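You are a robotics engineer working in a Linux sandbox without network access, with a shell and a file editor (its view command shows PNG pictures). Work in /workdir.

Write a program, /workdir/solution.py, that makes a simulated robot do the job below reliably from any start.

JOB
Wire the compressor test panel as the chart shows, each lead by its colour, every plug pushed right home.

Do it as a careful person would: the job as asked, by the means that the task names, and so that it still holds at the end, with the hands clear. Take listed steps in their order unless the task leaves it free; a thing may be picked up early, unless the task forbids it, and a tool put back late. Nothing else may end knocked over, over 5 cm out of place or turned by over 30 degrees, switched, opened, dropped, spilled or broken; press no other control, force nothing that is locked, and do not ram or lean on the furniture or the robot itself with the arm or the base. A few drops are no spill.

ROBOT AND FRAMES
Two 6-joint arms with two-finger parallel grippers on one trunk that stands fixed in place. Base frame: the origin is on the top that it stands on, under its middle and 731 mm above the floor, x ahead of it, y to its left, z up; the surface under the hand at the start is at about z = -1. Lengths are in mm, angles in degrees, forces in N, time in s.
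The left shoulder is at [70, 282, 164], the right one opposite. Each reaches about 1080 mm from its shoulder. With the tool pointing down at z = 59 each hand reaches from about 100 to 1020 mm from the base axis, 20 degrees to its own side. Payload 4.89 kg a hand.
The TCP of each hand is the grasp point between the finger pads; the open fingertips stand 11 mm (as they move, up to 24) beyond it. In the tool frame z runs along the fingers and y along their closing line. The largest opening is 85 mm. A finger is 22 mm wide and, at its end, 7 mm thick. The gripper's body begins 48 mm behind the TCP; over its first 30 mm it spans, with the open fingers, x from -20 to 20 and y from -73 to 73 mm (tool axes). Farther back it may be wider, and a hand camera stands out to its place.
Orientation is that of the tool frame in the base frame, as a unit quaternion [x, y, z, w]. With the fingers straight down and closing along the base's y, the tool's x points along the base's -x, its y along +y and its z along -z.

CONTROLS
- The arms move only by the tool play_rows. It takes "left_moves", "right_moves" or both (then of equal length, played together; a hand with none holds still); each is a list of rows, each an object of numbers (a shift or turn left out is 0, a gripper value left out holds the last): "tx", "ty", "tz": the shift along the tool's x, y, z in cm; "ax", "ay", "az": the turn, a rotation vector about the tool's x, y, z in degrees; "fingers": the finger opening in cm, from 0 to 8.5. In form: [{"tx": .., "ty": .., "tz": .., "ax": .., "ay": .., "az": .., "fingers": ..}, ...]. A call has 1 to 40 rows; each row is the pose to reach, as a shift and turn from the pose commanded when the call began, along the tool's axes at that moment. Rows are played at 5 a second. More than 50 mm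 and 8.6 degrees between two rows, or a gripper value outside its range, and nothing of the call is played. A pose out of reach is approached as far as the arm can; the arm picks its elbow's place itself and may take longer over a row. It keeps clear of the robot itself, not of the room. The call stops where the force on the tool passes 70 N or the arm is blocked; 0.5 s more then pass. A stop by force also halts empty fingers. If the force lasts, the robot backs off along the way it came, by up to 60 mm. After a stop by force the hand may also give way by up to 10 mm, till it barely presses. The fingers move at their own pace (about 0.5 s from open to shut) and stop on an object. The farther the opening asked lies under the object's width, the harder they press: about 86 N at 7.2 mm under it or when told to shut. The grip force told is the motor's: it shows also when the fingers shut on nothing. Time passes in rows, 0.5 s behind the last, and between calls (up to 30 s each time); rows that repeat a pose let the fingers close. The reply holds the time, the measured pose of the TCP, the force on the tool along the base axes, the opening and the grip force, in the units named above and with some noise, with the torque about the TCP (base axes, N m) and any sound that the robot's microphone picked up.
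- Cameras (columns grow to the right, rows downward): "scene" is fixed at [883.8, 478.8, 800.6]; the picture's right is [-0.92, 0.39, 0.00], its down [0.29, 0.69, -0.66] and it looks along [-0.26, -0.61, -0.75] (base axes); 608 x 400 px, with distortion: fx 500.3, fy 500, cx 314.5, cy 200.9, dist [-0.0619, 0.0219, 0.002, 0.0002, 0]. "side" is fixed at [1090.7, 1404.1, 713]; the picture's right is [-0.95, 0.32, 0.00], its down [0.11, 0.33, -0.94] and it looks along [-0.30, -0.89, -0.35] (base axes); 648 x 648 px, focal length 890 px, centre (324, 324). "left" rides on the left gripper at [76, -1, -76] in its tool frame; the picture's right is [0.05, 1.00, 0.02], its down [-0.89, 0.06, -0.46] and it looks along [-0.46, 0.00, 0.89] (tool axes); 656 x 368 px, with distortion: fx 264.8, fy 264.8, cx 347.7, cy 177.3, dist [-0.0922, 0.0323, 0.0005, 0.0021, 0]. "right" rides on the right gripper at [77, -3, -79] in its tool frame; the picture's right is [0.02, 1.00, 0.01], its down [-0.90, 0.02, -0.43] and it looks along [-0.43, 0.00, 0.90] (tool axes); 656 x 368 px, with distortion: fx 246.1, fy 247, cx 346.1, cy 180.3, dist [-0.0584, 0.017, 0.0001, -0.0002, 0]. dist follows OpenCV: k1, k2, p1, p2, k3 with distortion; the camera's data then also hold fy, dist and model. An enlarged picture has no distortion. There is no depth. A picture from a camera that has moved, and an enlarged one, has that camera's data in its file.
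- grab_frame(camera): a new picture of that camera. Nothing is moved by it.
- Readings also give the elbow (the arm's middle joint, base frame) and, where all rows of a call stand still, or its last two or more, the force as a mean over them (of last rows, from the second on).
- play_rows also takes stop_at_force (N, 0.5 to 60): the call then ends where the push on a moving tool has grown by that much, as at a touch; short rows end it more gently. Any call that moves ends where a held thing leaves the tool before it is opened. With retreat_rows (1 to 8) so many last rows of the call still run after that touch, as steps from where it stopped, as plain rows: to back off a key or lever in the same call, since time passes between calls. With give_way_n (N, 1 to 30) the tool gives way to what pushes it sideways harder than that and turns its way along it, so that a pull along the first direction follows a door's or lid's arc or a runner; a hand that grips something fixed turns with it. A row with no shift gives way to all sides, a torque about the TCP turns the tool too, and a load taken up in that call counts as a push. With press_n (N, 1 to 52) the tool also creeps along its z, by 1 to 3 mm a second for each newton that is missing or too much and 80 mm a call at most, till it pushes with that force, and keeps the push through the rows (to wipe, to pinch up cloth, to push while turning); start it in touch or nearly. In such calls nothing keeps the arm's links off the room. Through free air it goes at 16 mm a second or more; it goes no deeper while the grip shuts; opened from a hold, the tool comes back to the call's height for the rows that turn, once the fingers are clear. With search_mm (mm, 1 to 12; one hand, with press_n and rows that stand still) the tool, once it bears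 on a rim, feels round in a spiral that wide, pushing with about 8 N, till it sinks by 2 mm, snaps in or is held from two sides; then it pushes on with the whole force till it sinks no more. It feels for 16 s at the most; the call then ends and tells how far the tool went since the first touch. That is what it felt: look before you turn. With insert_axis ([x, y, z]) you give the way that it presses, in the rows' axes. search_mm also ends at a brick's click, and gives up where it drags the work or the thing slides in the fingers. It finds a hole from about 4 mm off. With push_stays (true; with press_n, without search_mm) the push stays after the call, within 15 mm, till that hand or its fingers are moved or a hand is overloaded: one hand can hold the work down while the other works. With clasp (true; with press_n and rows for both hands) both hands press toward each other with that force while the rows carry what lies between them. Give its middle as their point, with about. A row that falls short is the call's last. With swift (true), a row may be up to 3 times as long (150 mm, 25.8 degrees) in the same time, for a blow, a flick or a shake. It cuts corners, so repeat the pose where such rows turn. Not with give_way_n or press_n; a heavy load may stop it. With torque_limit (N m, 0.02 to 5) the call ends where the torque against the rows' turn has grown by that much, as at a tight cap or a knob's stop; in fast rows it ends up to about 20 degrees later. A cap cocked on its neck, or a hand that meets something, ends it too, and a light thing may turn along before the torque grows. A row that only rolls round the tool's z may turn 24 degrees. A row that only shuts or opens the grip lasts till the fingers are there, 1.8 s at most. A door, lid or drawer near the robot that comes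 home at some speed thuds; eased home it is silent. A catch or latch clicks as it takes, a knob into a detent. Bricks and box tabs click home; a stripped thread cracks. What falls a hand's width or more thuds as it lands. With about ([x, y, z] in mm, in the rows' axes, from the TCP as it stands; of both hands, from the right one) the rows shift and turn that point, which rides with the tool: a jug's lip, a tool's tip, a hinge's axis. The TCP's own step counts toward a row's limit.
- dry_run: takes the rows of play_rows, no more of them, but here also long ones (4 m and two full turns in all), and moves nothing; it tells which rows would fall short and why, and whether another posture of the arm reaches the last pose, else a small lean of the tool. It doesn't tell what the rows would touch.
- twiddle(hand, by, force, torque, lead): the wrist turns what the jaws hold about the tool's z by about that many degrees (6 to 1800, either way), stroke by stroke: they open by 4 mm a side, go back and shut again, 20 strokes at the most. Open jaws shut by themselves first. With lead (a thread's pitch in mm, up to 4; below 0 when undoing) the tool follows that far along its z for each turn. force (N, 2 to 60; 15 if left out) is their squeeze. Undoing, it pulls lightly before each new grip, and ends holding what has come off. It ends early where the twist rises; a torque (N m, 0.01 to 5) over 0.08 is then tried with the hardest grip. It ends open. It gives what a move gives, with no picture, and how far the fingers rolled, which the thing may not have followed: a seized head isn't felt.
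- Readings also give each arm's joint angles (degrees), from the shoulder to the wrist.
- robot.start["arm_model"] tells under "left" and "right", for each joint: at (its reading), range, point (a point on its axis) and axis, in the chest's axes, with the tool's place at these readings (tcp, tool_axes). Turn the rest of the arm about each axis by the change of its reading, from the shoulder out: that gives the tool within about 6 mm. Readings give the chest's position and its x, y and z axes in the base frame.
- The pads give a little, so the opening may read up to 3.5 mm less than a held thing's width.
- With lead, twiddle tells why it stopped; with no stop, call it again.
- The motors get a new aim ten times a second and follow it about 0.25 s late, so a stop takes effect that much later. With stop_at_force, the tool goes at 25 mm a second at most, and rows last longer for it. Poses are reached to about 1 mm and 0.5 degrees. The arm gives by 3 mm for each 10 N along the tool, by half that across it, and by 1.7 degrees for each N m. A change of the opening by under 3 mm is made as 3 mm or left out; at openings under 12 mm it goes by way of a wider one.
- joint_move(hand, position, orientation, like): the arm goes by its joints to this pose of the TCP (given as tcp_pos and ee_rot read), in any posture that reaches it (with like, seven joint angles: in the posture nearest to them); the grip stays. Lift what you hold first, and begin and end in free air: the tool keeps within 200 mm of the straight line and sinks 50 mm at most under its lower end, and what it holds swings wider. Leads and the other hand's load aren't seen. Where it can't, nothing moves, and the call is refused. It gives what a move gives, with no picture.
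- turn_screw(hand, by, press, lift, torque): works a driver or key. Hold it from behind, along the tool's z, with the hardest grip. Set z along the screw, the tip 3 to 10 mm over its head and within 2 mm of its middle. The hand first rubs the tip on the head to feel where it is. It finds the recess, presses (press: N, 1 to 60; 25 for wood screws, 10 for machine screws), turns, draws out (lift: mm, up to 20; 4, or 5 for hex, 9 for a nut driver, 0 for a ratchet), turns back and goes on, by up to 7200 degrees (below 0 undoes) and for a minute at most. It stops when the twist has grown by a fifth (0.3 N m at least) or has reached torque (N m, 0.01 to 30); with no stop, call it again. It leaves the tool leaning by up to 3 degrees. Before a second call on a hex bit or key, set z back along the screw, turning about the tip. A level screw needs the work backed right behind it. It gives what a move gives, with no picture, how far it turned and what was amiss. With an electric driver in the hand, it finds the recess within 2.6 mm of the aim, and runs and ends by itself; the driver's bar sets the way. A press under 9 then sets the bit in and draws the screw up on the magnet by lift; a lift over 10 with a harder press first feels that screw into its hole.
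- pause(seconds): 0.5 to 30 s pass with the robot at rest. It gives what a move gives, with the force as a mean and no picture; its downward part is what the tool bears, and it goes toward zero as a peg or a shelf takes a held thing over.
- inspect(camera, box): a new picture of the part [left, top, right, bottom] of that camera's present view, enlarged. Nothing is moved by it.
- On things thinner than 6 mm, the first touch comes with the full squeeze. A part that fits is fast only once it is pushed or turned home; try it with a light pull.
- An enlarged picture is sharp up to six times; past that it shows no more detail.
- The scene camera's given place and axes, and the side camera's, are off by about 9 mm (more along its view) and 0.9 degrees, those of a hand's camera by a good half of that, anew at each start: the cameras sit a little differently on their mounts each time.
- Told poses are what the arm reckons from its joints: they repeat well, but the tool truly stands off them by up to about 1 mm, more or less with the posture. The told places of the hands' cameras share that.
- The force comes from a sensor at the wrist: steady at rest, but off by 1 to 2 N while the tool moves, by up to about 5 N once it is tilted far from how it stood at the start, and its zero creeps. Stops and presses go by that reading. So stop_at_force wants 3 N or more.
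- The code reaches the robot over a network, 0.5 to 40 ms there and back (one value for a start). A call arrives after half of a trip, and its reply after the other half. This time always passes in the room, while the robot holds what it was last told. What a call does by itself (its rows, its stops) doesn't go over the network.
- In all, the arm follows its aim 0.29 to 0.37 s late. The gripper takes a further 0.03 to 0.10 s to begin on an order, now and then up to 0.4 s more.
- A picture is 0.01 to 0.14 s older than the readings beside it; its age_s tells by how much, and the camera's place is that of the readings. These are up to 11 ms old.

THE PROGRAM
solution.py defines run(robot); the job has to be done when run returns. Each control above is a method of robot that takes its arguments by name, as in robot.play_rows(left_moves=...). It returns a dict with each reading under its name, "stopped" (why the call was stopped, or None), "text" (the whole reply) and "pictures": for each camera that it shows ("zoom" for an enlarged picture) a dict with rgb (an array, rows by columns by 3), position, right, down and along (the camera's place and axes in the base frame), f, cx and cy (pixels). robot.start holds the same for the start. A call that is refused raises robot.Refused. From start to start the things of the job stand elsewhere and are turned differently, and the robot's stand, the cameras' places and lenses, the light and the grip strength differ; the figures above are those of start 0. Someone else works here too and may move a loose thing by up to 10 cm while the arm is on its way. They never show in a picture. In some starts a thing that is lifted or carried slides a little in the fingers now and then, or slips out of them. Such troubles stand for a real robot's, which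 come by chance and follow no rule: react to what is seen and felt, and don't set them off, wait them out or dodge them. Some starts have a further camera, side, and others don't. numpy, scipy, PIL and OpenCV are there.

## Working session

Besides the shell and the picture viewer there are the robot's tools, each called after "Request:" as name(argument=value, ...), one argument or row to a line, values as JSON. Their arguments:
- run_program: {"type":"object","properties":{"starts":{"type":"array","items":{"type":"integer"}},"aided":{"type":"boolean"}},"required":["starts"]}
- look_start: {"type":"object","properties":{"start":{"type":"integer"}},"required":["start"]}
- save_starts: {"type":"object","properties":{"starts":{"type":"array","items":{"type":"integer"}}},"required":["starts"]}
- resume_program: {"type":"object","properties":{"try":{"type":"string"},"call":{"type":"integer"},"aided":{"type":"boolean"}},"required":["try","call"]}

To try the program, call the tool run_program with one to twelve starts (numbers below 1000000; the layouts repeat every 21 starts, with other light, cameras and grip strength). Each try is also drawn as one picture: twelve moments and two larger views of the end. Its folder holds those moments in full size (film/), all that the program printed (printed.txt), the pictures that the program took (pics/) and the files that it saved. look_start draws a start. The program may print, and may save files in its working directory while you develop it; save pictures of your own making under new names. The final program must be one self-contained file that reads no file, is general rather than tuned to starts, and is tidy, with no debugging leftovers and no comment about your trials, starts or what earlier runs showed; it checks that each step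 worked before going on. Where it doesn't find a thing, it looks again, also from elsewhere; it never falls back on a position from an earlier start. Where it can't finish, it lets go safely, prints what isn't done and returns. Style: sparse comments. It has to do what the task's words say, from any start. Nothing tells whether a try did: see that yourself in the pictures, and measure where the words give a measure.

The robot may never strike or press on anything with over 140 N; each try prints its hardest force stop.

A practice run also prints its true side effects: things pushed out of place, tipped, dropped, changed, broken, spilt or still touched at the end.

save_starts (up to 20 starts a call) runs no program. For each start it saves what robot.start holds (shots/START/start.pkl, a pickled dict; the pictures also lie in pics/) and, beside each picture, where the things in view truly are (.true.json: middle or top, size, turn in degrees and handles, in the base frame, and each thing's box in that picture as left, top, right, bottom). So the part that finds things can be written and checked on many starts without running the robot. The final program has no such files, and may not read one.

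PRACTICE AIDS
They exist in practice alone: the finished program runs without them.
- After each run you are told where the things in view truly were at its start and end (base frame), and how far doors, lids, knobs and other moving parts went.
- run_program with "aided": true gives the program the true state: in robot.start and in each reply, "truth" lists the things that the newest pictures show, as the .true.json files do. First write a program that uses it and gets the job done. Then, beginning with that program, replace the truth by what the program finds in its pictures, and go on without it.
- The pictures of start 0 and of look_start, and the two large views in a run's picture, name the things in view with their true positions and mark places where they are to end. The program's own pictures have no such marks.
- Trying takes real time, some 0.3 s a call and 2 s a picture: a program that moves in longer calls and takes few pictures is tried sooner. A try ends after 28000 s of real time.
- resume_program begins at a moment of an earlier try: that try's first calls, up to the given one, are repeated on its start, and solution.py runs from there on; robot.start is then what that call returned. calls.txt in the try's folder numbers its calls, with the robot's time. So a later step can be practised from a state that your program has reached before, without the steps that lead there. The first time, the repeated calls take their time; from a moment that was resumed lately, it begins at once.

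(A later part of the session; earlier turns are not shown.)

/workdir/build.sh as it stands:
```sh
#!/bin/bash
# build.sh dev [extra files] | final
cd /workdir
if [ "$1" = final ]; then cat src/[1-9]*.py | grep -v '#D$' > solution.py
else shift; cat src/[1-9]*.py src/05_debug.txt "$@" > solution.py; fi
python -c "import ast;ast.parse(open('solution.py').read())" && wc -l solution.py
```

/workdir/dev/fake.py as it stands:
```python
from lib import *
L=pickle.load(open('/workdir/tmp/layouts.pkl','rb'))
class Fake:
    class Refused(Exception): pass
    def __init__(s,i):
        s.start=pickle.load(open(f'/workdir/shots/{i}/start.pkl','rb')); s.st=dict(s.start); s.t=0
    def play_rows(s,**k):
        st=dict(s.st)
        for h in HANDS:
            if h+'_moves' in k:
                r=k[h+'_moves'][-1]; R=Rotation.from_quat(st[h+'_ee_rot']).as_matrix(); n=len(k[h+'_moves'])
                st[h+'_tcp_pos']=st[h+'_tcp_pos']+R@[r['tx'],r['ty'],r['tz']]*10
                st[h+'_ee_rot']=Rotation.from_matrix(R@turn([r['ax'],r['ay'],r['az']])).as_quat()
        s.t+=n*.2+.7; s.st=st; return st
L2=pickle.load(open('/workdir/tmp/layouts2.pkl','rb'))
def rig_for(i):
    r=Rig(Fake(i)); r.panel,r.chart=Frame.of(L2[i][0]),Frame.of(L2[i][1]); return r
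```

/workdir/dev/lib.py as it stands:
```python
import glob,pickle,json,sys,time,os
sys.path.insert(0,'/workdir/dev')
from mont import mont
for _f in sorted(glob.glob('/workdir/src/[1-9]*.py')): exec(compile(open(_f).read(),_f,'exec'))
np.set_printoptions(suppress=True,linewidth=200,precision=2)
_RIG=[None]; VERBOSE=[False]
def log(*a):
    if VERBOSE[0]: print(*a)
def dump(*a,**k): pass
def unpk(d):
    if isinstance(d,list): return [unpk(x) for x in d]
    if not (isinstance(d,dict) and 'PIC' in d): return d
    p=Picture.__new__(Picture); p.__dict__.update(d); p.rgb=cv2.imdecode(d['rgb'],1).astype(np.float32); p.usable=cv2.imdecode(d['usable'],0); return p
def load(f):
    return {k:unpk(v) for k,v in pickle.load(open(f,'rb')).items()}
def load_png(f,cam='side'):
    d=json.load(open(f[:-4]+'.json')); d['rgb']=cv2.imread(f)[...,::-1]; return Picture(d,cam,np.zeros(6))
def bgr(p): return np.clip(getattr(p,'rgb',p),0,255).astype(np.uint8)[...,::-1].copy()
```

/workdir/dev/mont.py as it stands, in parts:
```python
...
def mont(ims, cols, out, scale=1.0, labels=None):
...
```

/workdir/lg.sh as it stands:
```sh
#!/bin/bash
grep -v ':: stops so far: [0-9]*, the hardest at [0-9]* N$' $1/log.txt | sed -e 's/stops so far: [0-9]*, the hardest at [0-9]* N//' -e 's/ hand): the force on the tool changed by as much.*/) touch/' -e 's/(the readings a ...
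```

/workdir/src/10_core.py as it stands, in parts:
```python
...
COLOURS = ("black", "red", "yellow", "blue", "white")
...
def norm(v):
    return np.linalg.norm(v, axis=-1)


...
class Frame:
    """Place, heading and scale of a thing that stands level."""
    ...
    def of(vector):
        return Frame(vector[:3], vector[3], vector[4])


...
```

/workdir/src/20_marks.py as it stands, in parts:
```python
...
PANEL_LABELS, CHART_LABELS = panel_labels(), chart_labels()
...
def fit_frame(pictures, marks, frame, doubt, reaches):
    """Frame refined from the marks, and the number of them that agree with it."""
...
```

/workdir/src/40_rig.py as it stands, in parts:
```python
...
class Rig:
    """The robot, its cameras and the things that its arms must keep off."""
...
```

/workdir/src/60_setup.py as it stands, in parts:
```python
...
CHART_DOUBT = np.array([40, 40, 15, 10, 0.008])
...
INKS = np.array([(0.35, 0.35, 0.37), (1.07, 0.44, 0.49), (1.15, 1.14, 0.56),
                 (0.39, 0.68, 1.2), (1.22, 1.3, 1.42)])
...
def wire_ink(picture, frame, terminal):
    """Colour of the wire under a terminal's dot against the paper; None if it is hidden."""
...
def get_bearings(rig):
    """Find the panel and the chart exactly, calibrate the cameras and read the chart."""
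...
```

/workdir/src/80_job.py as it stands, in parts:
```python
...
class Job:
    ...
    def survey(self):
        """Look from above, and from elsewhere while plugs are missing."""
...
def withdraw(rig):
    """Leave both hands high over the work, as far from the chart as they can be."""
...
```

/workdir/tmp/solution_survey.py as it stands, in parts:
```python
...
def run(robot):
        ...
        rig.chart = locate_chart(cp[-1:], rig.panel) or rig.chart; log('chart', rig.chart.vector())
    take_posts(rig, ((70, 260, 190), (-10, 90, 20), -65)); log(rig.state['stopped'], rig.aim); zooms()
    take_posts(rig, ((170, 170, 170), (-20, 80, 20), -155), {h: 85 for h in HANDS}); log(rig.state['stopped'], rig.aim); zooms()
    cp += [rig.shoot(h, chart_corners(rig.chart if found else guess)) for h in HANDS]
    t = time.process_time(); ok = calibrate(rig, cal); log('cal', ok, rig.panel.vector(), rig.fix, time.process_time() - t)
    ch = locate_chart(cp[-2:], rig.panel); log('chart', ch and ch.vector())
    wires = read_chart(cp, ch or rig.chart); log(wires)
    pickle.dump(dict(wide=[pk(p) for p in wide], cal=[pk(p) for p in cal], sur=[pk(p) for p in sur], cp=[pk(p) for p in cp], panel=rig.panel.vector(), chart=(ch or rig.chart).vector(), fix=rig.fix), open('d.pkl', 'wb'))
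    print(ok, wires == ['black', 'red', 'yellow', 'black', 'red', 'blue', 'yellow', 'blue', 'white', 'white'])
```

View /workdir/tmp/m.png

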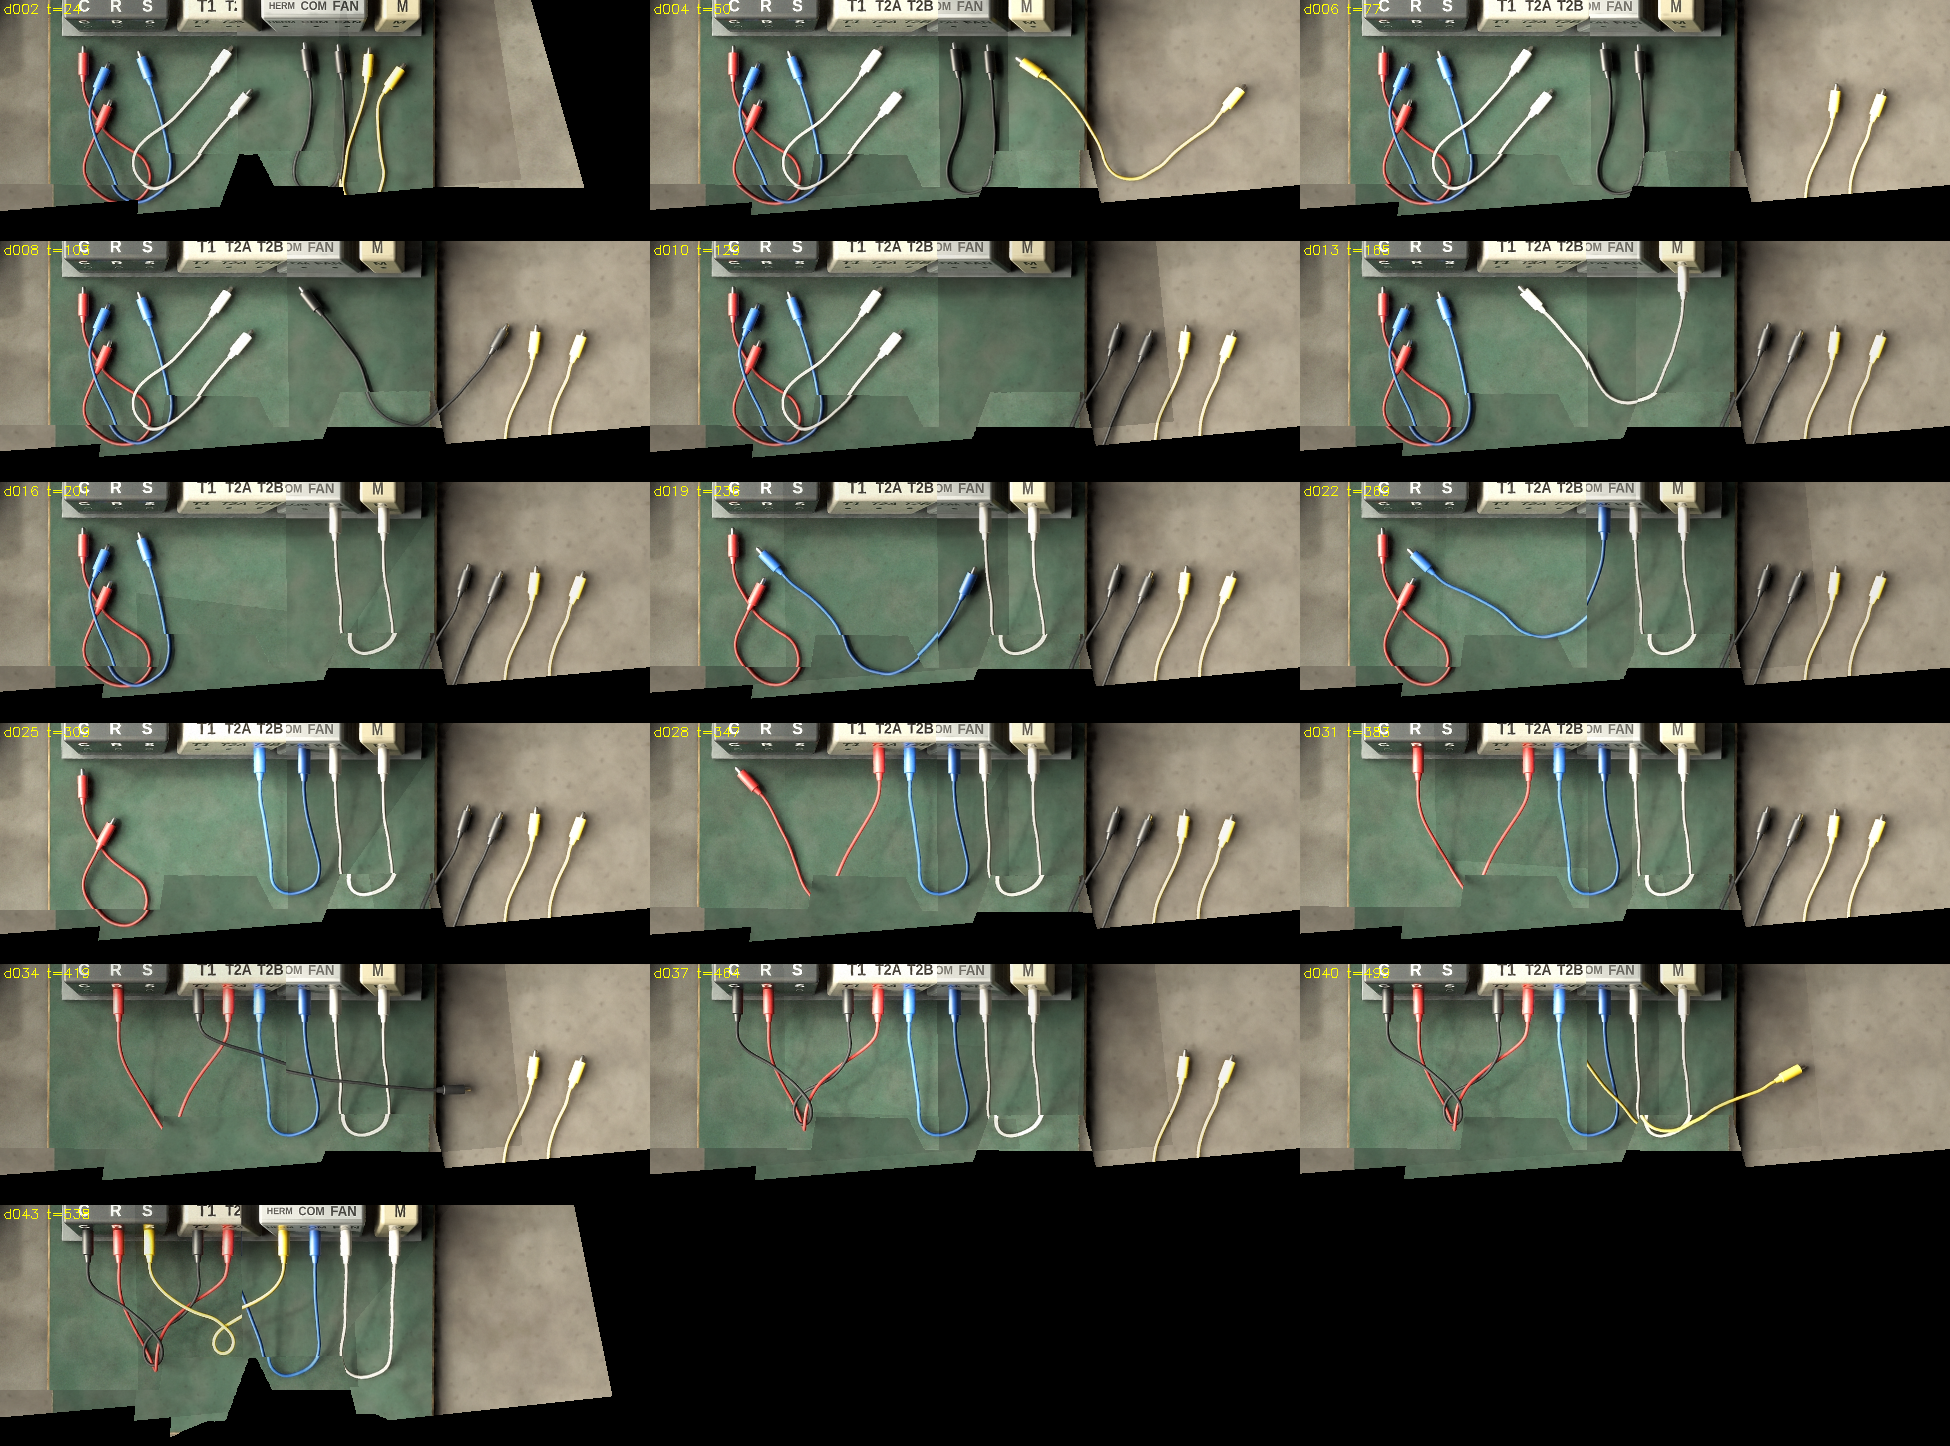

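```bash
cd /workdir && grep -h ' cal ' runs/*/log.txt | cut -c1-120 | head -40; for d in runs/*; do echo -n "$d: "; grep -h ' cal ' $d/log.txt 2>/dev/null | head -1 | cut -d' ' -f4- | cut -c1-90; echo; done | grep -v '^$'; cd dev; python -c "
from fake import *
for k in sorted(L2): print(k, L2[k][0], L2[k][1])
"
```

```text
14.7 33 cal True [ 445.08 -177.22   43.51   -6.04    1.14] {'scene': array([0., 0., 0., 0., 0., 0.]), 'right': array([-5
12.2 29 cal True [ 445.46 -177.26   44.4    -6.15    1.15] [165.38 -83.54 258.53 -11.61   1.01] ['black', 'red', 'yellow
13.3 33 cal True [ 422.59 -149.8    45.27   -6.51    1.11] [ 140.49 -120.47  260.32   -8.77    1.01] ['black', 'red', 'y
19.8 42 cal True [475.97  36.49  49.7   -3.92   1.19] [190.33  46.73 262.56   2.56   0.99] ['black', 'red', 'yellow', 'b
13.5 46 cal True [ 440.13 -180.63   46.78   -8.39    1.27] [161.29 -91.51 257.26 -12.95   1.01] None
33.3 127 cal True [ 440.1  -180.64   47.07   -8.41    1.27] [162.65 -91.21 257.05 -13.3    1.01] None
13.1 30 cal True [273.9   -2.79  44.17  41.8    1.18] [ 117.68 -257.17  255.58   41.6     1.01] ['black', 'red', 'yellow
12.5 28 cal True [337.87 -34.06  49.45  40.17   1.11] [ 152.48 -254.3   263.49   34.39    1.  ] ['black', 'red', 'yellow
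15.2 28 cal True [480.44 -10.    51.45   3.04   1.18] [190.81 -28.05 264.03   0.5    1.  ] ['black', 'red', 'yellow', 'b
16.4 34 cal True [ 421.76 -149.59   45.83   -6.65    1.12] [ 141.67 -118.42  261.38   -7.94    1.  ] ['black', 'red', 'y
14.9 32 cal True [472.85 -22.69  48.73  11.98   1.26] [170.47 -80.29 259.71  23.39   1.  ] ['black', 'red', 'yellow', 'b
15.2 31 cal True [480.33  -9.95  51.11   2.96   1.18] [190.97 -27.77 263.92   0.37   1.  ] ['black', 'red', 'yellow', 'b
16.6 38 cal True [ 421.79 -149.6    45.86   -6.65    1.12] [ 141.64 -118.4   261.51   -7.95    1.  ] ['black', 'red', 'y
15.0 31 cal True [472.54 -22.61  48.14  11.95   1.26] [171.41 -80.46 259.18  23.43   0.99] ['black', 'red', 'yellow', 'b
15.6 32 cal True [480.45  -9.99  51.48   3.02   1.18] [190.74 -28.02 264.07   0.46   1.  ] ['black', 'red', 'yellow', 'b
15.2 33 cal True [ 444.32 -177.06   44.11   -6.13    1.14] [162.06 -82.42 258.62 -11.69   1.  ] ['black', 'red', 'yellow
17.2 48 cal True [ 439.06 -180.34   47.16   -8.53    1.27] [159.26 -90.14 258.36 -13.39   1.  ] ['black', 'red', 'yellow
15.4 30 cal True [480.47 -10.    51.48   3.03   1.18] [190.84 -28.   264.05   0.47   1.  ] ['black', 'red', 'yellow', 'b
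15.0 30 cal True [472.7  -22.69  48.48  11.97   1.26] [170.4  -80.25 259.46  23.38   1.  ] ['black', 'red', 'yellow', 'b
14.3 31 cal True [443.9  -60.33  42.3   13.17   1.14] [143.94 -47.74 257.55  15.65   1.  ] ['black', 'red', 'yellow', 'b
14.7 35 cal True [452.99 -50.59  52.29   8.88   1.27] [ 185.49 -115.84  263.27    9.22    1.  ] ['black', 'red', 'yellow
15.3 34 cal True [448.03 -88.19  43.63   6.11   1.09] [176.41  -8.23 260.72   5.59   1.  ] ['black', 'red', 'yellow', 'b
15.7 35 cal True [463.42 -50.16  44.19   4.62   1.19] [159.49 -93.9  257.53  -5.64   1.  ] ['black', 'red', 'yellow', 'b
runs/002_start0: 
runs/003_start0: 
runs/004_start0: 
runs/005_start0: 
runs/007_start12: True [ 445.08 -177.22   43.51   -6.04    1.14] {'scene': array([0., 0., 0., 0., 0., 0.]), 
runs/008_start12: 
runs/009_start12: 
runs/010_start12: True [ 445.46 -177.26   44.4    -6.15    1.15] [165.38 -83.54 258.53 -11.61   1.01] ['blac
runs/010_start13: True [ 422.59 -149.8    45.27   -6.51    1.11] [ 140.49 -120.47  260.32   -8.77    1.01] [
runs/010_start14: True [475.97  36.49  49.7   -3.92   1.19] [190.33  46.73 262.56   2.56   0.99] ['black', '
runs/010_start15: True [ 440.13 -180.63   46.78   -8.39    1.27] [161.29 -91.51 257.26 -12.95   1.01] None
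runs/010_start18: True [273.9   -2.79  44.17  41.8    1.18] [ 117.68 -257.17  255.58   41.6     1.01] ['blac
runs/010_start8: True [337.87 -34.06  49.45  40.17   1.11] [ 152.48 -254.3   263.49   34.39    1.  ] ['blac
runs/011_start0: 
runs/012_start0: True [480.44 -10.    51.45   3.04   1.18] [190.81 -28.05 264.03   0.5    1.  ] ['black', '
runs/012_start13: True [ 421.76 -149.59   45.83   -6.65    1.12] [ 141.67 -118.42  261.38   -7.94    1.  ] [
runs/012_start3: True [472.85 -22.69  48.73  11.98   1.26] [170.47 -80.29 259.71  23.39   1.  ] ['black', '
runs/013_start0: True [480.33  -9.95  51.11   2.96   1.18] [190.97 -27.77 263.92   0.37   1.  ] ['black', '
runs/013_start13: True [ 421.79 -149.6    45.86   -6.65    1.12] [ 141.64 -118.4   261.51   -7.95    1.  ] [
runs/013_start3: True [472.54 -22.61  48.14  11.95   1.26] [171.41 -80.46 259.18  23.43   0.99] ['black', '
runs/014_start0: True [480.45  -9.99  51.48   3.02   1.18] [190.74 -28.02 264.07   0.46   1.  ] ['black', '
runs/014_start12: True [ 444.32 -177.06   44.11   -6.13    1.14] [162.06 -82.42 258.62 -11.69   1.  ] ['blac
runs/014_start15: True [ 439.06 -180.34   47.16   -8.53    1.27] [159.26 -90.14 258.36 -13.39   1.  ] ['blac
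runs/015_start0: True [480.47 -10.    51.48   3.03   1.18] [190.84 -28.   264.05   0.47   1.  ] ['black', '
runs/015_start3: True [472.7  -22.69  48.48  11.97   1.26] [170.4  -80.25 259.46  23.38   1.  ] ['black', '
runs/015_start7: True [443.9  -60.33  42.3   13.17   1.14] [143.94 -47.74 257.55  15.65   1.  ] ['black', '
runs/016_start1: True [452.99 -50.59  52.29   8.88   1.27] [ 185.49 -115.84  263.27    9.22    1.  ] ['blac
runs/016_start17: True [448.03 -88.19  43.63   6.11   1.09] [176.41  -8.23 260.72   5.59   1.  ] ['black', '
runs/016_start4: True [463.42 -50.16  44.19   4.62   1.19] [159.49 -93.9  257.53  -5.64   1.  ] ['black', '
0 [479.77  -9.97  51.     3.     1.18] [220.44 -40.69 264.     3.     1.  ]
1 [454.09 -50.49  52.     9.     1.27] [ 201.04 -126.32  265.      9.      1.  ]
2 [472.06   8.24  45.     5.     1.13] [211.65 -89.98 258.     0.     1.  ]
3 [473.52 -22.39  49.    12.     1.26] [ 180.26 -104.3   262.     24.      1.  ]
4 [463.76 -49.61  43.     5.     1.19] [191.5  -52.38 256.    -9.     1.  ]
5 [330.89 -84.78  48.    33.     1.17] [ 133.32 -219.05  261.     33.      1.  ]
6 [338.12 -37.19  48.    33.     1.28] [ 144.7  -226.55  261.     39.      1.  ]
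7 [444.25 -60.63  43.    13.     1.13] [173.7  -24.89 256.    12.     1.  ]
8 [337.46 -34.28  50.06  40.15   1.11] [ 149.19 -256.59  266.24   34.26    1.  ]
9 [460.88 -65.14  54.     4.     1.25] [ 183.83 -143.43  267.     -6.      1.  ]
10 [455.59 -48.79  43.    16.     1.13] [ 210.49 -116.07  256.      6.      1.  ]
11 [ 428.3  -109.37   49.      1.      1.11] [ 169.11 -140.78  262.      6.      1.  ]
12 [ 444.45 -177.03   44.36   -6.19    1.15] [161.8  -82.49 259.58 -11.72   1.  ]
13 [ 421.49 -149.57   44.77   -6.48    1.11] [ 139.32 -120.4   260.94   -7.5     1.  ]
14 [475.16  36.69  49.88  -3.91   1.19] [166.5   52.81 264.04  -0.56   1.  ]
15 [ 439.06 -180.36   46.86   -8.39    1.27] [159.26 -90.62 258.11 -13.22   1.  ]
16 [459.28 -70.1   42.     9.     1.15] [ 211.74 -100.35  255.      3.      1.  ]
17 [440.84 -87.66  48.     6.     1.17] [186.77 -11.3  261.     6.     1.  ]
18 [273.47  -3.03  44.92  41.78   1.18] [ 117.55 -258.1   258.57   42.1     1.  ]
19 [ 465.91 -105.29   41.     -2.      1.13] [ 198.35 -153.    254.      0.      1.  ]
```

```bash
cd /workdir && cat > dev/main_survey.py <<'EOF'


def run(robot):
    rig = Rig(robot)
    job = Job(rig, get_bearings(rig))
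    job.survey()
    withdraw(rig)
EOF
./build.sh dev dev/main_survey.py
```

```text
1747 solution.py
```

Request:
run_program(
  starts=[2,5,6,9,10,11,16,19,18],
  aided=true,
)

```text
start 2: the program ran to its end; ended at 32 s after 31 calls; force stops 0; side effects: none; picture: runs/017_start2/film.png
truly, at the start (base frame, mm): black test lead middle [654.0, 137.0, 9.0]; black bullet plug middle [578.0, 89.0, 12.0], turned 122.0 degrees; black bullet plug middle [548.0, 135.0, 12.0], turned 108.0 degrees; red test lead middle [625.0, -141.0, 9.0]; red bullet plug middle [524.0, -188.0, 12.0], turned 113.0 degrees; red bullet plug middle [538.0, -124.0, 12.0], turned 92.0 degrees; yellow test lead middle [629.0, 242.0, 7.0]; yellow bullet plug middle [549.0, 174.0, 12.0], turned 102.0 degrees; yellow bullet plug middle [544.0, 219.0, 12.0], turned 134.0 degrees; blue test lead middle [604.0, -47.0, 9.0]; blue bullet plug middle [511.0, -123.0, 12.0], turned 149.0 degrees; blue bullet plug middle [568.0, -84.0, 12.0], turned 137.0 degrees; white test lead middle [634.0, 30.0, 9.0]; white bullet plug middle [519.0, 14.0, 12.0], turned 101.0 degrees; white bullet plug middle [563.0, 51.0, 12.0], turned 90.0 degrees; compressor test panel middle [435.0, 5.0, 40.0], turned 95.0 degrees
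truly, at the end (base frame, mm): black test lead middle [654.0, 137.0, 9.0]; black bullet plug middle [578.0, 89.0, 12.0], turned 122.0 degrees; black bullet plug middle [548.0, 135.0, 12.0], turned 108.0 degrees; red test lead middle [625.0, -141.0, 9.0]; red bullet plug middle [524.0, -188.0, 12.0], turned 113.0 degrees; red bullet plug middle [538.0, -124.0, 12.0], turned 92.0 degrees; yellow test lead middle [629.0, 242.0, 7.0]; yellow bullet plug middle [549.0, 174.0, 12.0], turned 102.0 degrees; yellow bullet plug middle [544.0, 219.0, 12.0], turned 134.0 degrees; blue test lead middle [604.0, -47.0, 9.0]; blue bullet plug middle [511.0, -123.0, 12.0], turned 149.0 degrees; blue bullet plug middle [568.0, -84.0, 12.0], turned 137.0 degrees; white test lead middle [634.0, 30.0, 9.0]; white bullet plug middle [519.0, 14.0, 12.0], turned 101.0 degrees; white bullet plug middle [563.0, 51.0, 12.0], turned 90.0 degrees; compressor test panel middle [435.0, 5.0, 40.0], turned 95.0 degrees

start 5: the program ran to its end; ended at 32 s after 31 calls; force stops 0; side effects: none; picture: runs/017_start5/film.png
truly, at the start (base frame, mm): black test lead middle [415.0, 106.0, 11.0]; black bullet plug middle [352.0, 0.0, 13.0], turned 140.0 degrees; black bullet plug middle [339.0, 87.0, 13.0], turned 146.0 degrees; red test lead middle [572.0, -120.0, 10.0]; red bullet plug middle [512.0, -192.0, 13.0], turned 131.0 degrees; red bullet plug middle [488.0, -178.0, 13.0], turned 128.0 degrees; yellow test lead middle [381.0, 182.0, 9.0]; yellow bullet plug middle [325.0, 158.0, 15.0], turned 82.0 degrees; yellow bullet plug middle [277.0, 140.0, 13.0], turned 126.0 degrees; blue test lead middle [522.0, -82.0, 10.0]; blue bullet plug middle [441.0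, -153.0, 13.0], turned 119.0 degrees; blue bullet plug middle [447.0, -123.0, 13.0], turned 126.0 degrees; white test lead middle [449.0, 33.0, 10.0]; white bullet plug middle [400.0, -81.0, 13.0], turned 157.0 degrees; white bullet plug middle [352.0, 40.0, 13.0], turned 128.0 degrees; blue shirt middle [498.0, -529.0, 42.0], its own corners (two of the hem, then the upper outer ends) [[441.0, -454.0, 2.0], [520.0, -528.0, 0.0], [346.0, -529.0, 10.0], [512.0, -439.0, 0.0]], the middle of its top edge [529.0, -640.0, 3.0], 12% lying open
truly, at the end (base frame, mm): black test lead middle [415.0, 106.0, 11.0]; black bullet plug middle [352.0, 0.0, 13.0], turned 140.0 degrees; black bullet plug middle [339.0, 87.0, 13.0], turned 146.0 degrees; red test lead middle [572.0, -120.0, 10.0]; red bullet plug middle [512.0, -192.0, 13.0], turned 131.0 degrees; red bullet plug middle [488.0, -178.0, 13.0], turned 128.0 degrees; yellow test lead middle [381.0, 182.0, 9.0]; yellow bullet plug middle [325.0, 158.0, 15.0], turned 82.0 degrees; yellow bullet plug middle [277.0, 140.0, 13.0], turned 126.0 degrees; blue test lead middle [522.0, -82.0, 10.0]; blue bullet plug middle [441.0, -153.0, 13.0], turned 119.0 degrees; blue bullet plug middle [447.0, -123.0, 13.0], turned 126.0 degrees; white test lead middle [449.0, 33.0, 10.0]; white bullet plug middle [400.0, -81.0, 13.0], turned 157.0 degrees; white bullet plug middle [352.0, 40.0, 13.0], turned 128.0 degrees; compressor test panel middle [316.0, -90.0, 43.0], turned 123.0 degrees

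start 6: the program ran to its end; ended at 32 s after 31 calls; force stops 0; side effects: none; picture: runs/017_start6/film.png
truly, at the start (base frame, mm): black test lead middle [437.0, 175.0, 8.0]; black bullet plug middle [404.0, 76.0, 12.0], turned 166.0 degrees; black bullet plug middle [356.0, 120.0, 12.0], turned 131.0 degrees; red test lead middle [554.0, -122.0, 8.0]; red bullet plug middle [473.0, -186.0, 12.0], turned 91.0 degrees; red bullet plug middle [459.0, -134.0, 12.0], turned 126.0 degrees; yellow test lead middle [331.0, 249.0, 5.0]; yellow bullet plug middle [337.0, 160.0, 12.0], turned 159.0 degrees; yellow bullet plug middle [247.0, 164.0, 12.0], turned 139.0 degrees; blue test lead middle [490.0, -9.0, 8.0]; blue bullet plug middle [470.0, -70.0, 12.0], turned 135.0 degrees; blue bullet plug middle [400.0, -93.0, 12.0], turned 169.0 degrees; white test lead middle [464.0, 48.0, 8.0]; white bullet plug middle [393.0, -27.0, 12.0], turned 123.0 degrees; white bullet plug middle [357.0, 61.0, 12.0], turned 76.0 degrees; blue shirt middle [496.0, -508.0, 41.0], its own corners (two of the hem, then the upper outer ends) [[438.0, -434.0, 1.0], [518.0, -507.0, -1.0], [344.0, -510.0, 9.0], [509.0, -418.0, -1.0]], the middle of its top edge [528.0, -619.0, 2.0], 12% lying open
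truly, at the end (base frame, mm): black test lead middle [437.0, 175.0, 8.0]; black bullet plug middle [404.0, 76.0, 12.0], turned 166.0 degrees; black bullet plug middle [356.0, 120.0, 12.0], turned 131.0 degrees; red test lead middle [554.0, -122.0, 8.0]; red bullet plug middle [473.0, -186.0, 12.0], turned 91.0 degrees; red bullet plug middle [459.0, -134.0, 12.0], turned 126.0 degrees; yellow test lead middle [331.0, 249.0, 5.0]; yellow bullet plug middle [337.0, 160.0, 12.0], turned 159.0 degrees; yellow bullet plug middle [247.0, 164.0, 12.0], turned 139.0 degrees; blue test lead middle [490.0, -9.0, 8.0]; blue bullet plug middle [470.0, -70.0, 12.0], turned 135.0 degrees; blue bullet plug middle [400.0, -93.0, 12.0], turned 169.0 degrees; white test lead middle [464.0, 48.0, 8.0]; white bullet plug middle [393.0, -27.0, 12.0], turned 123.0 degrees; white bullet plug middle [357.0, 61.0, 12.0], turned 76.0 degrees; compressor test panel middle [303.0, -60.0, 43.0], turned 123.0 degrees

start 9: the program crashed; ended at 38 s after 47 calls; force stops 0; side effects: none; picture: runs/017_start9/film.png
truly, at the start (base frame, mm): black test lead middle [596.0, 13.0, 14.0]; black bullet plug middle [483.0, 27.0, 18.0], turned 67.0 degrees; black bullet plug middle [527.0, 54.0, 18.0], turned 70.0 degrees; red test lead middle [633.0, -218.0, 14.0]; red bullet plug middle [552.0, -245.0, 18.0], turned 91.0 degrees; red bullet plug middle [526.0, -228.0, 18.0], turned 94.0 degrees; yellow test lead middle [594.0, 153.0, 14.0]; yellow bullet plug middle [558.0, 142.0, 18.0], turned 84.0 degrees; yellow bullet plug middle [490.0, 81.0, 18.0], turned 150.0 degrees; blue test lead middle [605.0, -112.0, 14.0]; blue bullet plug middle [547.0, -180.0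, 18.0], turned 148.0 degrees; blue bullet plug middle [506.0, -153.0, 18.0], turned 124.0 degrees; white test lead middle [617.0, -43.0, 14.0]; white bullet plug middle [528.0, -64.0, 18.0], turned 104.0 degrees; white bullet plug middle [512.0, -40.0, 18.0], turned 94.0 degrees; compressor test panel middle [420.0, -68.0, 49.0], turned 94.0 degrees
truly, at the end (base frame, mm): black test lead middle [596.0, 13.0, 14.0]; black bullet plug middle [483.0, 27.0, 18.0], turned 67.0 degrees; black bullet plug middle [527.0, 54.0, 18.0], turned 70.0 degrees; red test lead middle [633.0, -218.0, 14.0]; red bullet plug middle [552.0, -245.0, 18.0], turned 91.0 degrees; red bullet plug middle [526.0, -228.0, 18.0], turned 94.0 degrees; yellow test lead middle [594.0, 153.0, 14.0]; yellow bullet plug middle [558.0, 142.0, 18.0], turned 84.0 degrees; yellow bullet plug middle [490.0, 81.0, 18.0], turned 150.0 degrees; blue test lead middle [605.0, -112.0, 14.0]; blue bullet plug middle [547.0, -180.0, 18.0], turned 148.0 degrees; blue bullet plug middle [506.0, -153.0, 18.0], turned 124.0 degrees; white test lead middle [617.0, -43.0, 14.0]; white bullet plug middle [528.0, -64.0, 18.0], turned 104.0 degrees; white bullet plug middle [512.0, -40.0, 18.0], turned 94.0 degrees; wiring chart middle [212.0, -134.0, 132.0], turned 84.0 degrees
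Traceback (most recent call last):
  File "solution.py", line 1745, in run
    job = Job(rig, get_bearings(rig))
                   ~~~~~~~~~~~~^^^^^
  File "solution.py", line 1105, in get_bearings
    raise Failed("the chart could not be read" if calibrated else "the panel could not be measured")
<run_path>.Failed: the chart could not be read

start 10: the program ran to its end; ended at 31 s after 31 calls; force stops 0; side effects: none; picture: runs/017_start10/film.png
truly, at the start (base frame, mm): black test lead middle [542.0, 96.0, 7.0]; black bullet plug middle [467.0, 26.0, 10.0], turned 133.0 degrees; black bullet plug middle [458.0, 64.0, 10.0], turned 135.0 degrees; red test lead middle [676.0, -188.0, 7.0]; red bullet plug middle [616.0, -239.0, 10.0], turned 95.0 degrees; red bullet plug middle [558.0, -195.0, 10.0], turned 106.0 degrees; yellow test lead middle [568.0, 200.0, 7.0]; yellow bullet plug middle [479.0, 148.0, 10.0], turned 119.0 degrees; yellow bullet plug middle [483.0, 176.0, 10.0], turned 115.0 degrees; blue test lead middle [654.0, -137.0, 9.0]; blue bullet plug middle [566.0, -173.0, 10.0], turned 94.0 degrees; blue bullet plug middle [552.0, -101.0, 10.0], turned 73.0 degrees; white test lead middle [603.0, 44.0, 7.0]; white bullet plug middle [535.0, -39.0, 10.0], turned 138.0 degrees; white bullet plug middle [520.0, 18.0, 10.0], turned 140.0 degrees; blue shirt middle [446.0, -543.0, 40.0], its own corners (two of the hem, then the upper outer ends) [[416.0, -454.0, 0.0], [467.0, -550.0, -2.0], [302.0, -495.0, 9.0], [488.0, -463.0, -2.0]], the middle of its top edge [440.0, -658.0, 2.0], 12% lying open
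truly, at the end (base frame, mm): black test lead middle [542.0, 96.0, 7.0]; black bullet plug middle [467.0, 26.0, 10.0], turned 133.0 degrees; black bullet plug middle [458.0, 64.0, 10.0], turned 135.0 degrees; red test lead middle [676.0, -188.0, 7.0]; red bullet plug middle [616.0, -239.0, 10.0], turned 95.0 degrees; red bullet plug middle [558.0, -195.0, 10.0], turned 106.0 degrees; yellow test lead middle [568.0, 200.0, 7.0]; yellow bullet plug middle [479.0, 148.0, 10.0], turned 119.0 degrees; yellow bullet plug middle [483.0, 176.0, 10.0], turned 115.0 degrees; blue test lead middle [654.0, -137.0, 9.0]; blue bullet plug middle [566.0, -173.0, 10.0], turned 94.0 degrees; blue bullet plug middle [552.0, -101.0, 10.0], turned 73.0 degrees; white test lead middle [603.0, 44.0, 7.0]; white bullet plug middle [535.0, -39.0, 10.0], turned 138.0 degrees; white bullet plug middle [520.0, 18.0, 10.0], turned 140.0 degrees; compressor test panel middle [420.0, -58.0, 38.0], turned 106.0 degrees

start 11: the program ran to its end; ended at 31 s after 31 calls; force stops 0; side effects: none; picture: runs/017_start11/film.png
truly, at the start (base frame, mm): black test lead middle [598.0, 46.0, 16.0]; black bullet plug middle [527.0, -19.0, 17.0], turned 125.0 degrees; black bullet plug middle [503.0, 22.0, 17.0], turned 98.0 degrees; red test lead middle [576.0, -347.0, 11.0]; red bullet plug middle [471.0, -310.0, 17.0], turned 65.0 degrees; red bullet plug middle [526.0, -284.0, 17.0], turned 32.0 degrees; yellow test lead middle [605.0, 72.0, 14.0]; yellow bullet plug middle [542.0, 81.0, 17.0], turned 45.0 degrees; yellow bullet plug middle [511.0, 54.0, 17.0], turned 101.0 degrees; blue test lead middle [597.0, -186.0, 16.0]; blue bullet plug middle [519.0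, -192.0, 18.0], turned 65.0 degrees; blue bullet plug middle [502.0, -216.0, 17.0], turned 109.0 degrees; white test lead middle [558.0, -125.0, 14.0]; white bullet plug middle [461.0, -93.0, 17.0], turned 40.0 degrees; white bullet plug middle [488.0, -85.0, 17.0], turned 91.0 degrees; compressor test panel middle [392.0, -110.0, 44.0], turned 91.0 degrees
truly, at the end (base frame, mm): black test lead middle [598.0, 46.0, 16.0]; black bullet plug middle [527.0, -19.0, 17.0], turned 125.0 degrees; black bullet plug middle [503.0, 22.0, 17.0], turned 98.0 degrees; red test lead middle [576.0, -347.0, 11.0]; red bullet plug middle [471.0, -310.0, 17.0], turned 65.0 degrees; red bullet plug middle [526.0, -284.0, 17.0], turned 32.0 degrees; yellow test lead middle [605.0, 72.0, 14.0]; yellow bullet plug middle [542.0, 81.0, 17.0], turned 45.0 degrees; yellow bullet plug middle [511.0, 54.0, 17.0], turned 101.0 degrees; blue test lead middle [597.0, -186.0, 16.0]; blue bullet plug middle [519.0, -192.0, 18.0], turned 65.0 degrees; blue bullet plug middle [502.0, -216.0, 17.0], turned 109.0 degrees; white test lead middle [558.0, -125.0, 14.0]; white bullet plug middle [461.0, -93.0, 17.0], turned 40.0 degrees; white bullet plug middle [488.0, -85.0, 17.0], turned 91.0 degrees; wiring job board middle [505.0, -107.0, 5.0], turned 91.0 degrees

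start 16: the program ran to its end; ended at 31 s after 31 calls; force stops 0; side effects: none; picture: runs/017_start16/film.png
truly, at the start (base frame, mm): black test lead middle [629.0, 22.0, 7.0]; black bullet plug middle [542.0, 29.0, 9.0], turned 56.0 degrees; black bullet plug middle [535.0, 72.0, 9.0], turned 81.0 degrees; red test lead middle [626.0, -266.0, 4.0]; red bullet plug middle [530.0, -263.0, 9.0], turned 46.0 degrees; red bullet plug middle [544.0, -204.0, 8.0], turned 78.0 degrees; yellow test lead middle [587.0, 131.0, 5.0]; yellow bullet plug middle [501.0, 131.0, 9.0], turned 75.0 degrees; yellow bullet plug middle [484.0, 148.0, 9.0], turned 92.0 degrees; blue test lead middle [619.0, -142.0, 8.0]; blue bullet plug middle [556.0, -158.0, 9.0], turned 44.0 degrees; blue bullet plug middle [521.0, -168.0, 10.0], turned 129.0 degrees; white test lead middle [615.0, -37.0, 5.0]; white bullet plug middle [505.0, -93.0, 9.0], turned 118.0 degrees; white bullet plug middle [544.0, -23.0, 9.0], turned 92.0 degrees; compressor test panel middle [422.0, -76.0, 37.0], turned 99.0 degrees
truly, at the end (base frame, mm): black test lead middle [629.0, 22.0, 7.0]; black bullet plug middle [542.0, 29.0, 9.0], turned 56.0 degrees; black bullet plug middle [535.0, 72.0, 9.0], turned 81.0 degrees; red test lead middle [626.0, -266.0, 4.0]; red bullet plug middle [530.0, -263.0, 9.0], turned 46.0 degrees; red bullet plug middle [544.0, -204.0, 8.0], turned 78.0 degrees; yellow test lead middle [587.0, 131.0, 5.0]; yellow bullet plug middle [501.0, 131.0, 9.0], turned 75.0 degrees; yellow bullet plug middle [484.0, 148.0, 9.0], turned 92.0 degrees; blue test lead middle [619.0, -142.0, 8.0]; blue bullet plug middle [556.0, -158.0, 9.0], turned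 44.0 degrees; blue bullet plug middle [521.0, -168.0, 10.0], turned 129.0 degrees; white test lead middle [615.0, -37.0, 5.0]; white bullet plug middle [505.0, -93.0, 9.0], turned 118.0 degrees; white bullet plug middle [544.0, -23.0, 9.0], turned 92.0 degrees; compressor test panel middle [422.0, -76.0, 37.0], turned 99.0 degrees

start 19: the program ran to its end; ended at 31 s after 31 calls; force stops 0; side effects: none; picture: runs/017_start19/film.png
truly, at the start (base frame, mm): black test lead middle [651.0, 13.0, 5.0]; black bullet plug middle [561.0, -52.0, 8.0], turned 126.0 degrees; black bullet plug middle [563.0, 23.0, 8.0], turned 114.0 degrees; red test lead middle [616.0, -285.0, 5.0]; red bullet plug middle [564.0, -328.0, 8.0], turned 93.0 degrees; red bullet plug middle [505.0, -292.0, 8.0], turned 63.0 degrees; yellow test lead middle [651.0, 43.0, 6.0]; yellow bullet plug middle [580.0, 76.0, 8.0], turned 49.0 degrees; yellow bullet plug middle [550.0, 76.0, 8.0], turned 66.0 degrees; blue test lead middle [606.0, -200.0, 5.0]; blue bullet plug middle [501.0, -206.0, 8.0], turned 105.0 degrees; blue bullet plug middle [523.0, -179.0, 8.0], turned 89.0 degrees; white test lead middle [601.0, -121.0, 5.0]; white bullet plug middle [499.0, -112.0, 8.0], turned 104.0 degrees; white bullet plug middle [526.0, -84.0, 8.0], turned 88.0 degrees; compressor test panel middle [429.0, -104.0, 36.0], turned 88.0 degrees
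truly, at the end (base frame, mm): black test lead middle [651.0, 13.0, 5.0]; black bullet plug middle [561.0, -52.0, 8.0], turned 126.0 degrees; black bullet plug middle [563.0, 23.0, 8.0], turned 114.0 degrees; red test lead middle [616.0, -285.0, 5.0]; red bullet plug middle [564.0, -328.0, 8.0], turned 93.0 degrees; red bullet plug middle [505.0, -292.0, 8.0], turned 63.0 degrees; yellow test lead middle [651.0, 43.0, 6.0]; yellow bullet plug middle [580.0, 76.0, 8.0], turned 49.0 degrees; yellow bullet plug middle [550.0, 76.0, 8.0], turned 66.0 degrees; blue test lead middle [606.0, -200.0, 5.0]; blue bullet plug middle [501.0, -206.0, 8.0], turned 105.0 degrees; blue bullet plug middle [523.0, -179.0, 8.0], turned 89.0 degrees; white test lead middle [601.0, -121.0, 5.0]; white bullet plug middle [499.0, -112.0, 8.0], turned 104.0 degrees; white bullet plug middle [526.0, -84.0, 8.0], turned 88.0 degrees; compressor test panel middle [429.0, -104.0, 36.0], turned 88.0 degrees

start 18: the program ran to its end; ended at 33 s after 31 calls; force stops 0; side effects: none; picture: runs/017_start18/film.png
truly, at the start (base frame, mm): black test lead middle [368.0, 171.0, 7.0]; black bullet plug middle [281.0, 104.0, 10.0], turned 129.0 degrees; black bullet plug middle [275.0, 178.0, 10.0], turned 100.0 degrees; red test lead middle [529.0, -50.0, 8.0]; red bullet plug middle [450.0, -66.0, 10.0], turned 95.0 degrees; red bullet plug middle [466.0, -136.0, 10.0], turned 134.0 degrees; yellow test lead middle [247.0, 272.0, 8.0]; yellow bullet plug middle [223.0, 170.0, 11.0], turned -170.0 degrees; yellow bullet plug middle [232.0, 197.0, 10.0], turned -168.0 degrees; blue test lead middle [497.0, -49.0, 10.0]; blue bullet plug middle [398.0, -85.0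, 10.0], turned 90.0 degrees; blue bullet plug middle [408.0, -45.0, 10.0], turned 110.0 degrees; white test lead middle [428.0, 97.0, 7.0]; white bullet plug middle [332.0, 44.0, 10.0], turned 128.0 degrees; white bullet plug middle [343.0, 99.0, 10.0], turned 115.0 degrees; wiring job board middle [329.0, 46.0, -2.0], turned 132.0 degrees
truly, at the end (base frame, mm): black test lead middle [368.0, 171.0, 7.0]; black bullet plug middle [281.0, 104.0, 10.0], turned 129.0 degrees; black bullet plug middle [275.0, 178.0, 10.0], turned 100.0 degrees; red test lead middle [529.0, -50.0, 8.0]; red bullet plug middle [450.0, -66.0, 10.0], turned 95.0 degrees; red bullet plug middle [466.0, -136.0, 10.0], turned 134.0 degrees; yellow test lead middle [247.0, 272.0, 8.0]; yellow bullet plug middle [223.0, 170.0, 11.0], turned -170.0 degrees; yellow bullet plug middle [232.0, 197.0, 10.0], turned -168.0 degrees; blue test lead middle [497.0, -49.0, 10.0]; blue bullet plug middle [398.0, -85.0, 10.0], turned 90.0 degrees; blue bullet plug middle [408.0, -45.0, 10.0], turned 110.0 degrees; white test lead middle [428.0, 97.0, 7.0]; white bullet plug middle [332.0, 44.0, 10.0], turned 128.0 degrees; white bullet plug middle [343.0, 99.0, 10.0], turned 115.0 degrees; compressor test panel middle [245.0, -29.0, 39.0], turned 132.0 degrees
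```

```bash
cd /workdir && for d in runs/017*; do echo $d; ./lg.sh $d 330 | grep -E 'cal|loose' | sed "s/\['black', 'red', 'yellow', 'black', 'red', 'blue', 'yellow', 'blue', 'white', 'white'\]/OK/"; done; cd dev; python - <<'EOF'
from fake import *
import re
for d in sorted(glob.glob('/workdir/runs/01[2-7]*')):
    k=int(d.split('start')[1])%21
    for l in open(d+'/log.txt'):
        if ' cal True' in l:
            a=re.findall(r'\[([^\]]*)\]',l); L2[k]=(np.array(a[0].split(),float),np.array(a[1].split(),float))
pickle.dump(L2,open('/workdir/tmp/layouts2.pkl','wb'))
d=load('/workdir/runs/017_start9/d001_setup.pkl')
mont([cv2.resize(bgr(p),(656,400)) for p in d['cp']],3,'/workdir/tmp/m.png',0.8,[p.camera for p in d['cp']])
ch=Frame.of(L2[9][1])
for p in d['cp']:
    fr,n=fit_frame([p], CHART_LABELS, ch, CHART_DOUBT, (22, 6))
    print(p.camera,n,[None if (i:=wire_ink(p,fr,t)) is None else i.round(2).tolist() for t in range(10)].__repr__().replace('00000','')[:0], [None if (i:=wire_ink(p,fr,t)) is None else COLOURS[norm(i-INKS).argmin()][:3]+'%.2f'%norm(i-INKS).min() for t in range(10)])
EOF
```

```text
runs/017_start10
15.7 cal True [455.7 -48.27 43.48 15.49 1.13] [ 180.33 -146.55 257.93 7.9 1. ] OK
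23.9 loose whi0.89(80,-11,-32,32) whi0.89(80,46,-33,34) yel0.88(87,208,-33,8) yel0.86(76,183,-33,13) red0.84(59,-168,-32,0) blu0.83(74,-149,-32,-11) red0.79(104,-225,-31,-10) blu0.77(79,-76,-32,-33) bla0.56(31,69,-33,28) bla0.55(32,108,-33,30) ~bla0.46(145,89,-41,38)
runs/017_start11
14.8 cal True [ 428.79 -108.66 49.26 1.54 1.11] [ 161.34 -133.57 265.37 4.83 1. ] OK
23.4 loose whi0.95(61,22,-32,0) whi0.95(33,14,-32,-51) yel0.91(87,161,-31,8) yel0.90(118,186,-31,-47) blu0.88(70,-108,-32,17) red0.88(37,-203,-32,-25) red0.88(93,-179,-32,-59) blu0.88(88,-86,-31,-27) bla0.64(101,87,-32,34) bla0.59(78,129,-32,5)
runs/017_start16
15.3 cal True [459.47 -69.53 42.09 8.89 1.15] [ 187.26 -139.68 255.98 3.85 1. ] OK
24.1 loose yel0.96(73,192,-34,-25) whi0.90(91,32,-32,-7) whi0.90(42,-30,-32,18) red0.88(63,-145,-32,-21) yel0.87(59,211,-33,-7) red0.87(40,-202,-32,-53) blu0.83(45,-106,-31,29) blu0.74(82,-103,-32,-55) bla0.63(98,84,-33,-42) bla0.60(97,128,-33,-18)
runs/017_start18
16.7 cal True [273.32 -3.17 44.73 41.77 1.18] [ 117.4 -257.65 257.88 42.29 1. ] OK
25.3 loose red0.93(91,-165,-33,-36) whi0.92(121,30,-34,-17) whi0.91(76,-3,-34,-4) blu0.89(39,-144,-34,-41) blu0.88(74,-121,-34,-21) yel0.88(78,164,-33,57) red0.86(56,-228,-34,2) yel0.81(103,178,-34,60) bla0.73(123,134,-34,-31) bla0.68(78,75,-34,-2) ~bla0.57(151,-222,-39,-29)
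runs/017_start19
15.1 cal True [ 466.33 -104.22 41.47 -1.87 1.13] [ 195.61 -130.1 256.43 -1.48 1. ] OK
23.9 loose yel0.87(79,182,-33,-22) whi0.87(34,-6,-32,15) blu0.85(38,-100,-32,16) whi0.84(60,21,-31,0) blu0.83(60,-72,-32,0) yel0.82(109,184,-32,-39) red0.81(105,-220,-31,5) red0.80(44,-186,-31,-25) bla0.69(94,55,-32,39) bla0.63(94,130,-32,25)
runs/017_start2
15.8 cal True [471.47 8.95 44.84 4.67 1.14] [194.12 -77.63 260.32 -1.56 1. ] OK
24.6 loose yel0.90(91,204,-33,38) yel0.90(93,158,-33,6) whi0.86(95,34,-33,-5) blu0.86(28,-134,-32,53) whi0.84(48,1,-32,5) blu0.82(89,-100,-32,41) red0.79(55,-138,-32,-3) red0.79(35,-200,-31,18) bla0.64(114,70,-32,27) bla0.63(88,119,-34,13)
runs/017_start5
15.7 cal True [349.15 -67.71 48.38 33.4 1.22] [ 136.13 -242.37 259.92 33.76 1. ] OK
24.2 loose red0.93(67,-193,-34,7) blu0.91(52,-100,-34,2) red0.89(55,-167,-34,4) yel0.88(54,213,-34,1) blu0.88(30,-121,-34,-3) whi0.85(62,88,-34,3) whi0.84(35,-38,-34,33) yel0.79(105,201,-32,-41) bla0.63(77,135,-34,22) bla0.59(39,55,-34,17)
runs/017_start6
15.3 cal True [337.62 -37.57 48.83 32.74 1.28] [ 138.23 -260.98 259.26 40.68 1. ] OK
24.0 loose whi0.94(52,-21,-36,0) whi0.93(69,71,-37,-46) red0.91(33,-198,-36,-31) red0.91(50,-147,-36,3) blu0.90(22,-80,-36,45) yel0.89(106,167,-37,35) yel0.88(32,218,-37,15) blu0.88(94,-98,-37,12) bla0.71(101,122,-37,7) ~red0.46(42,-195,-17,-38) bla0.45(131,-23,-43,-5)
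runs/017_start9
16.1 cal True [461.16 -64.68 55.15 4.56 1.25] [ 160.36 -128.76 265.57 -5.77 0.99] None
37.4 cal True [461.08 -64.73 54.94 4.38 1.25] [ 160.73 -128.59 265.66 -6. 0.99] None
scene 9  ['bla0.03', 'red0.25', 'yel0.45', 'bla0.05', 'yel0.47', 'yel0.50', None, None, None, 'yel0.54']
side 13  ['bla0.13', 'red0.24', 'yel0.43', 'bla0.14', 'red0.21', 'blu0.27', 'yel0.44', 'blu0.21', 'yel0.51', 'yel0.52']
scene 1  ['bla0.07', 'red0.23', None, None, None, None, None, None, None, None]
left 15  ['bla0.13', 'red0.24', 'yel0.47', 'bla0.13', 'red0.20', 'blu0.25', 'yel0.46', 'blu0.20', 'yel0.52', 'whi0.52']
right 14  ['bla0.04', 'red0.17', 'yel0.44', 'bla0.07', 'red0.15', 'blu0.16', 'yel0.46', 'blu0.10', 'whi0.48', 'whi0.51']
```

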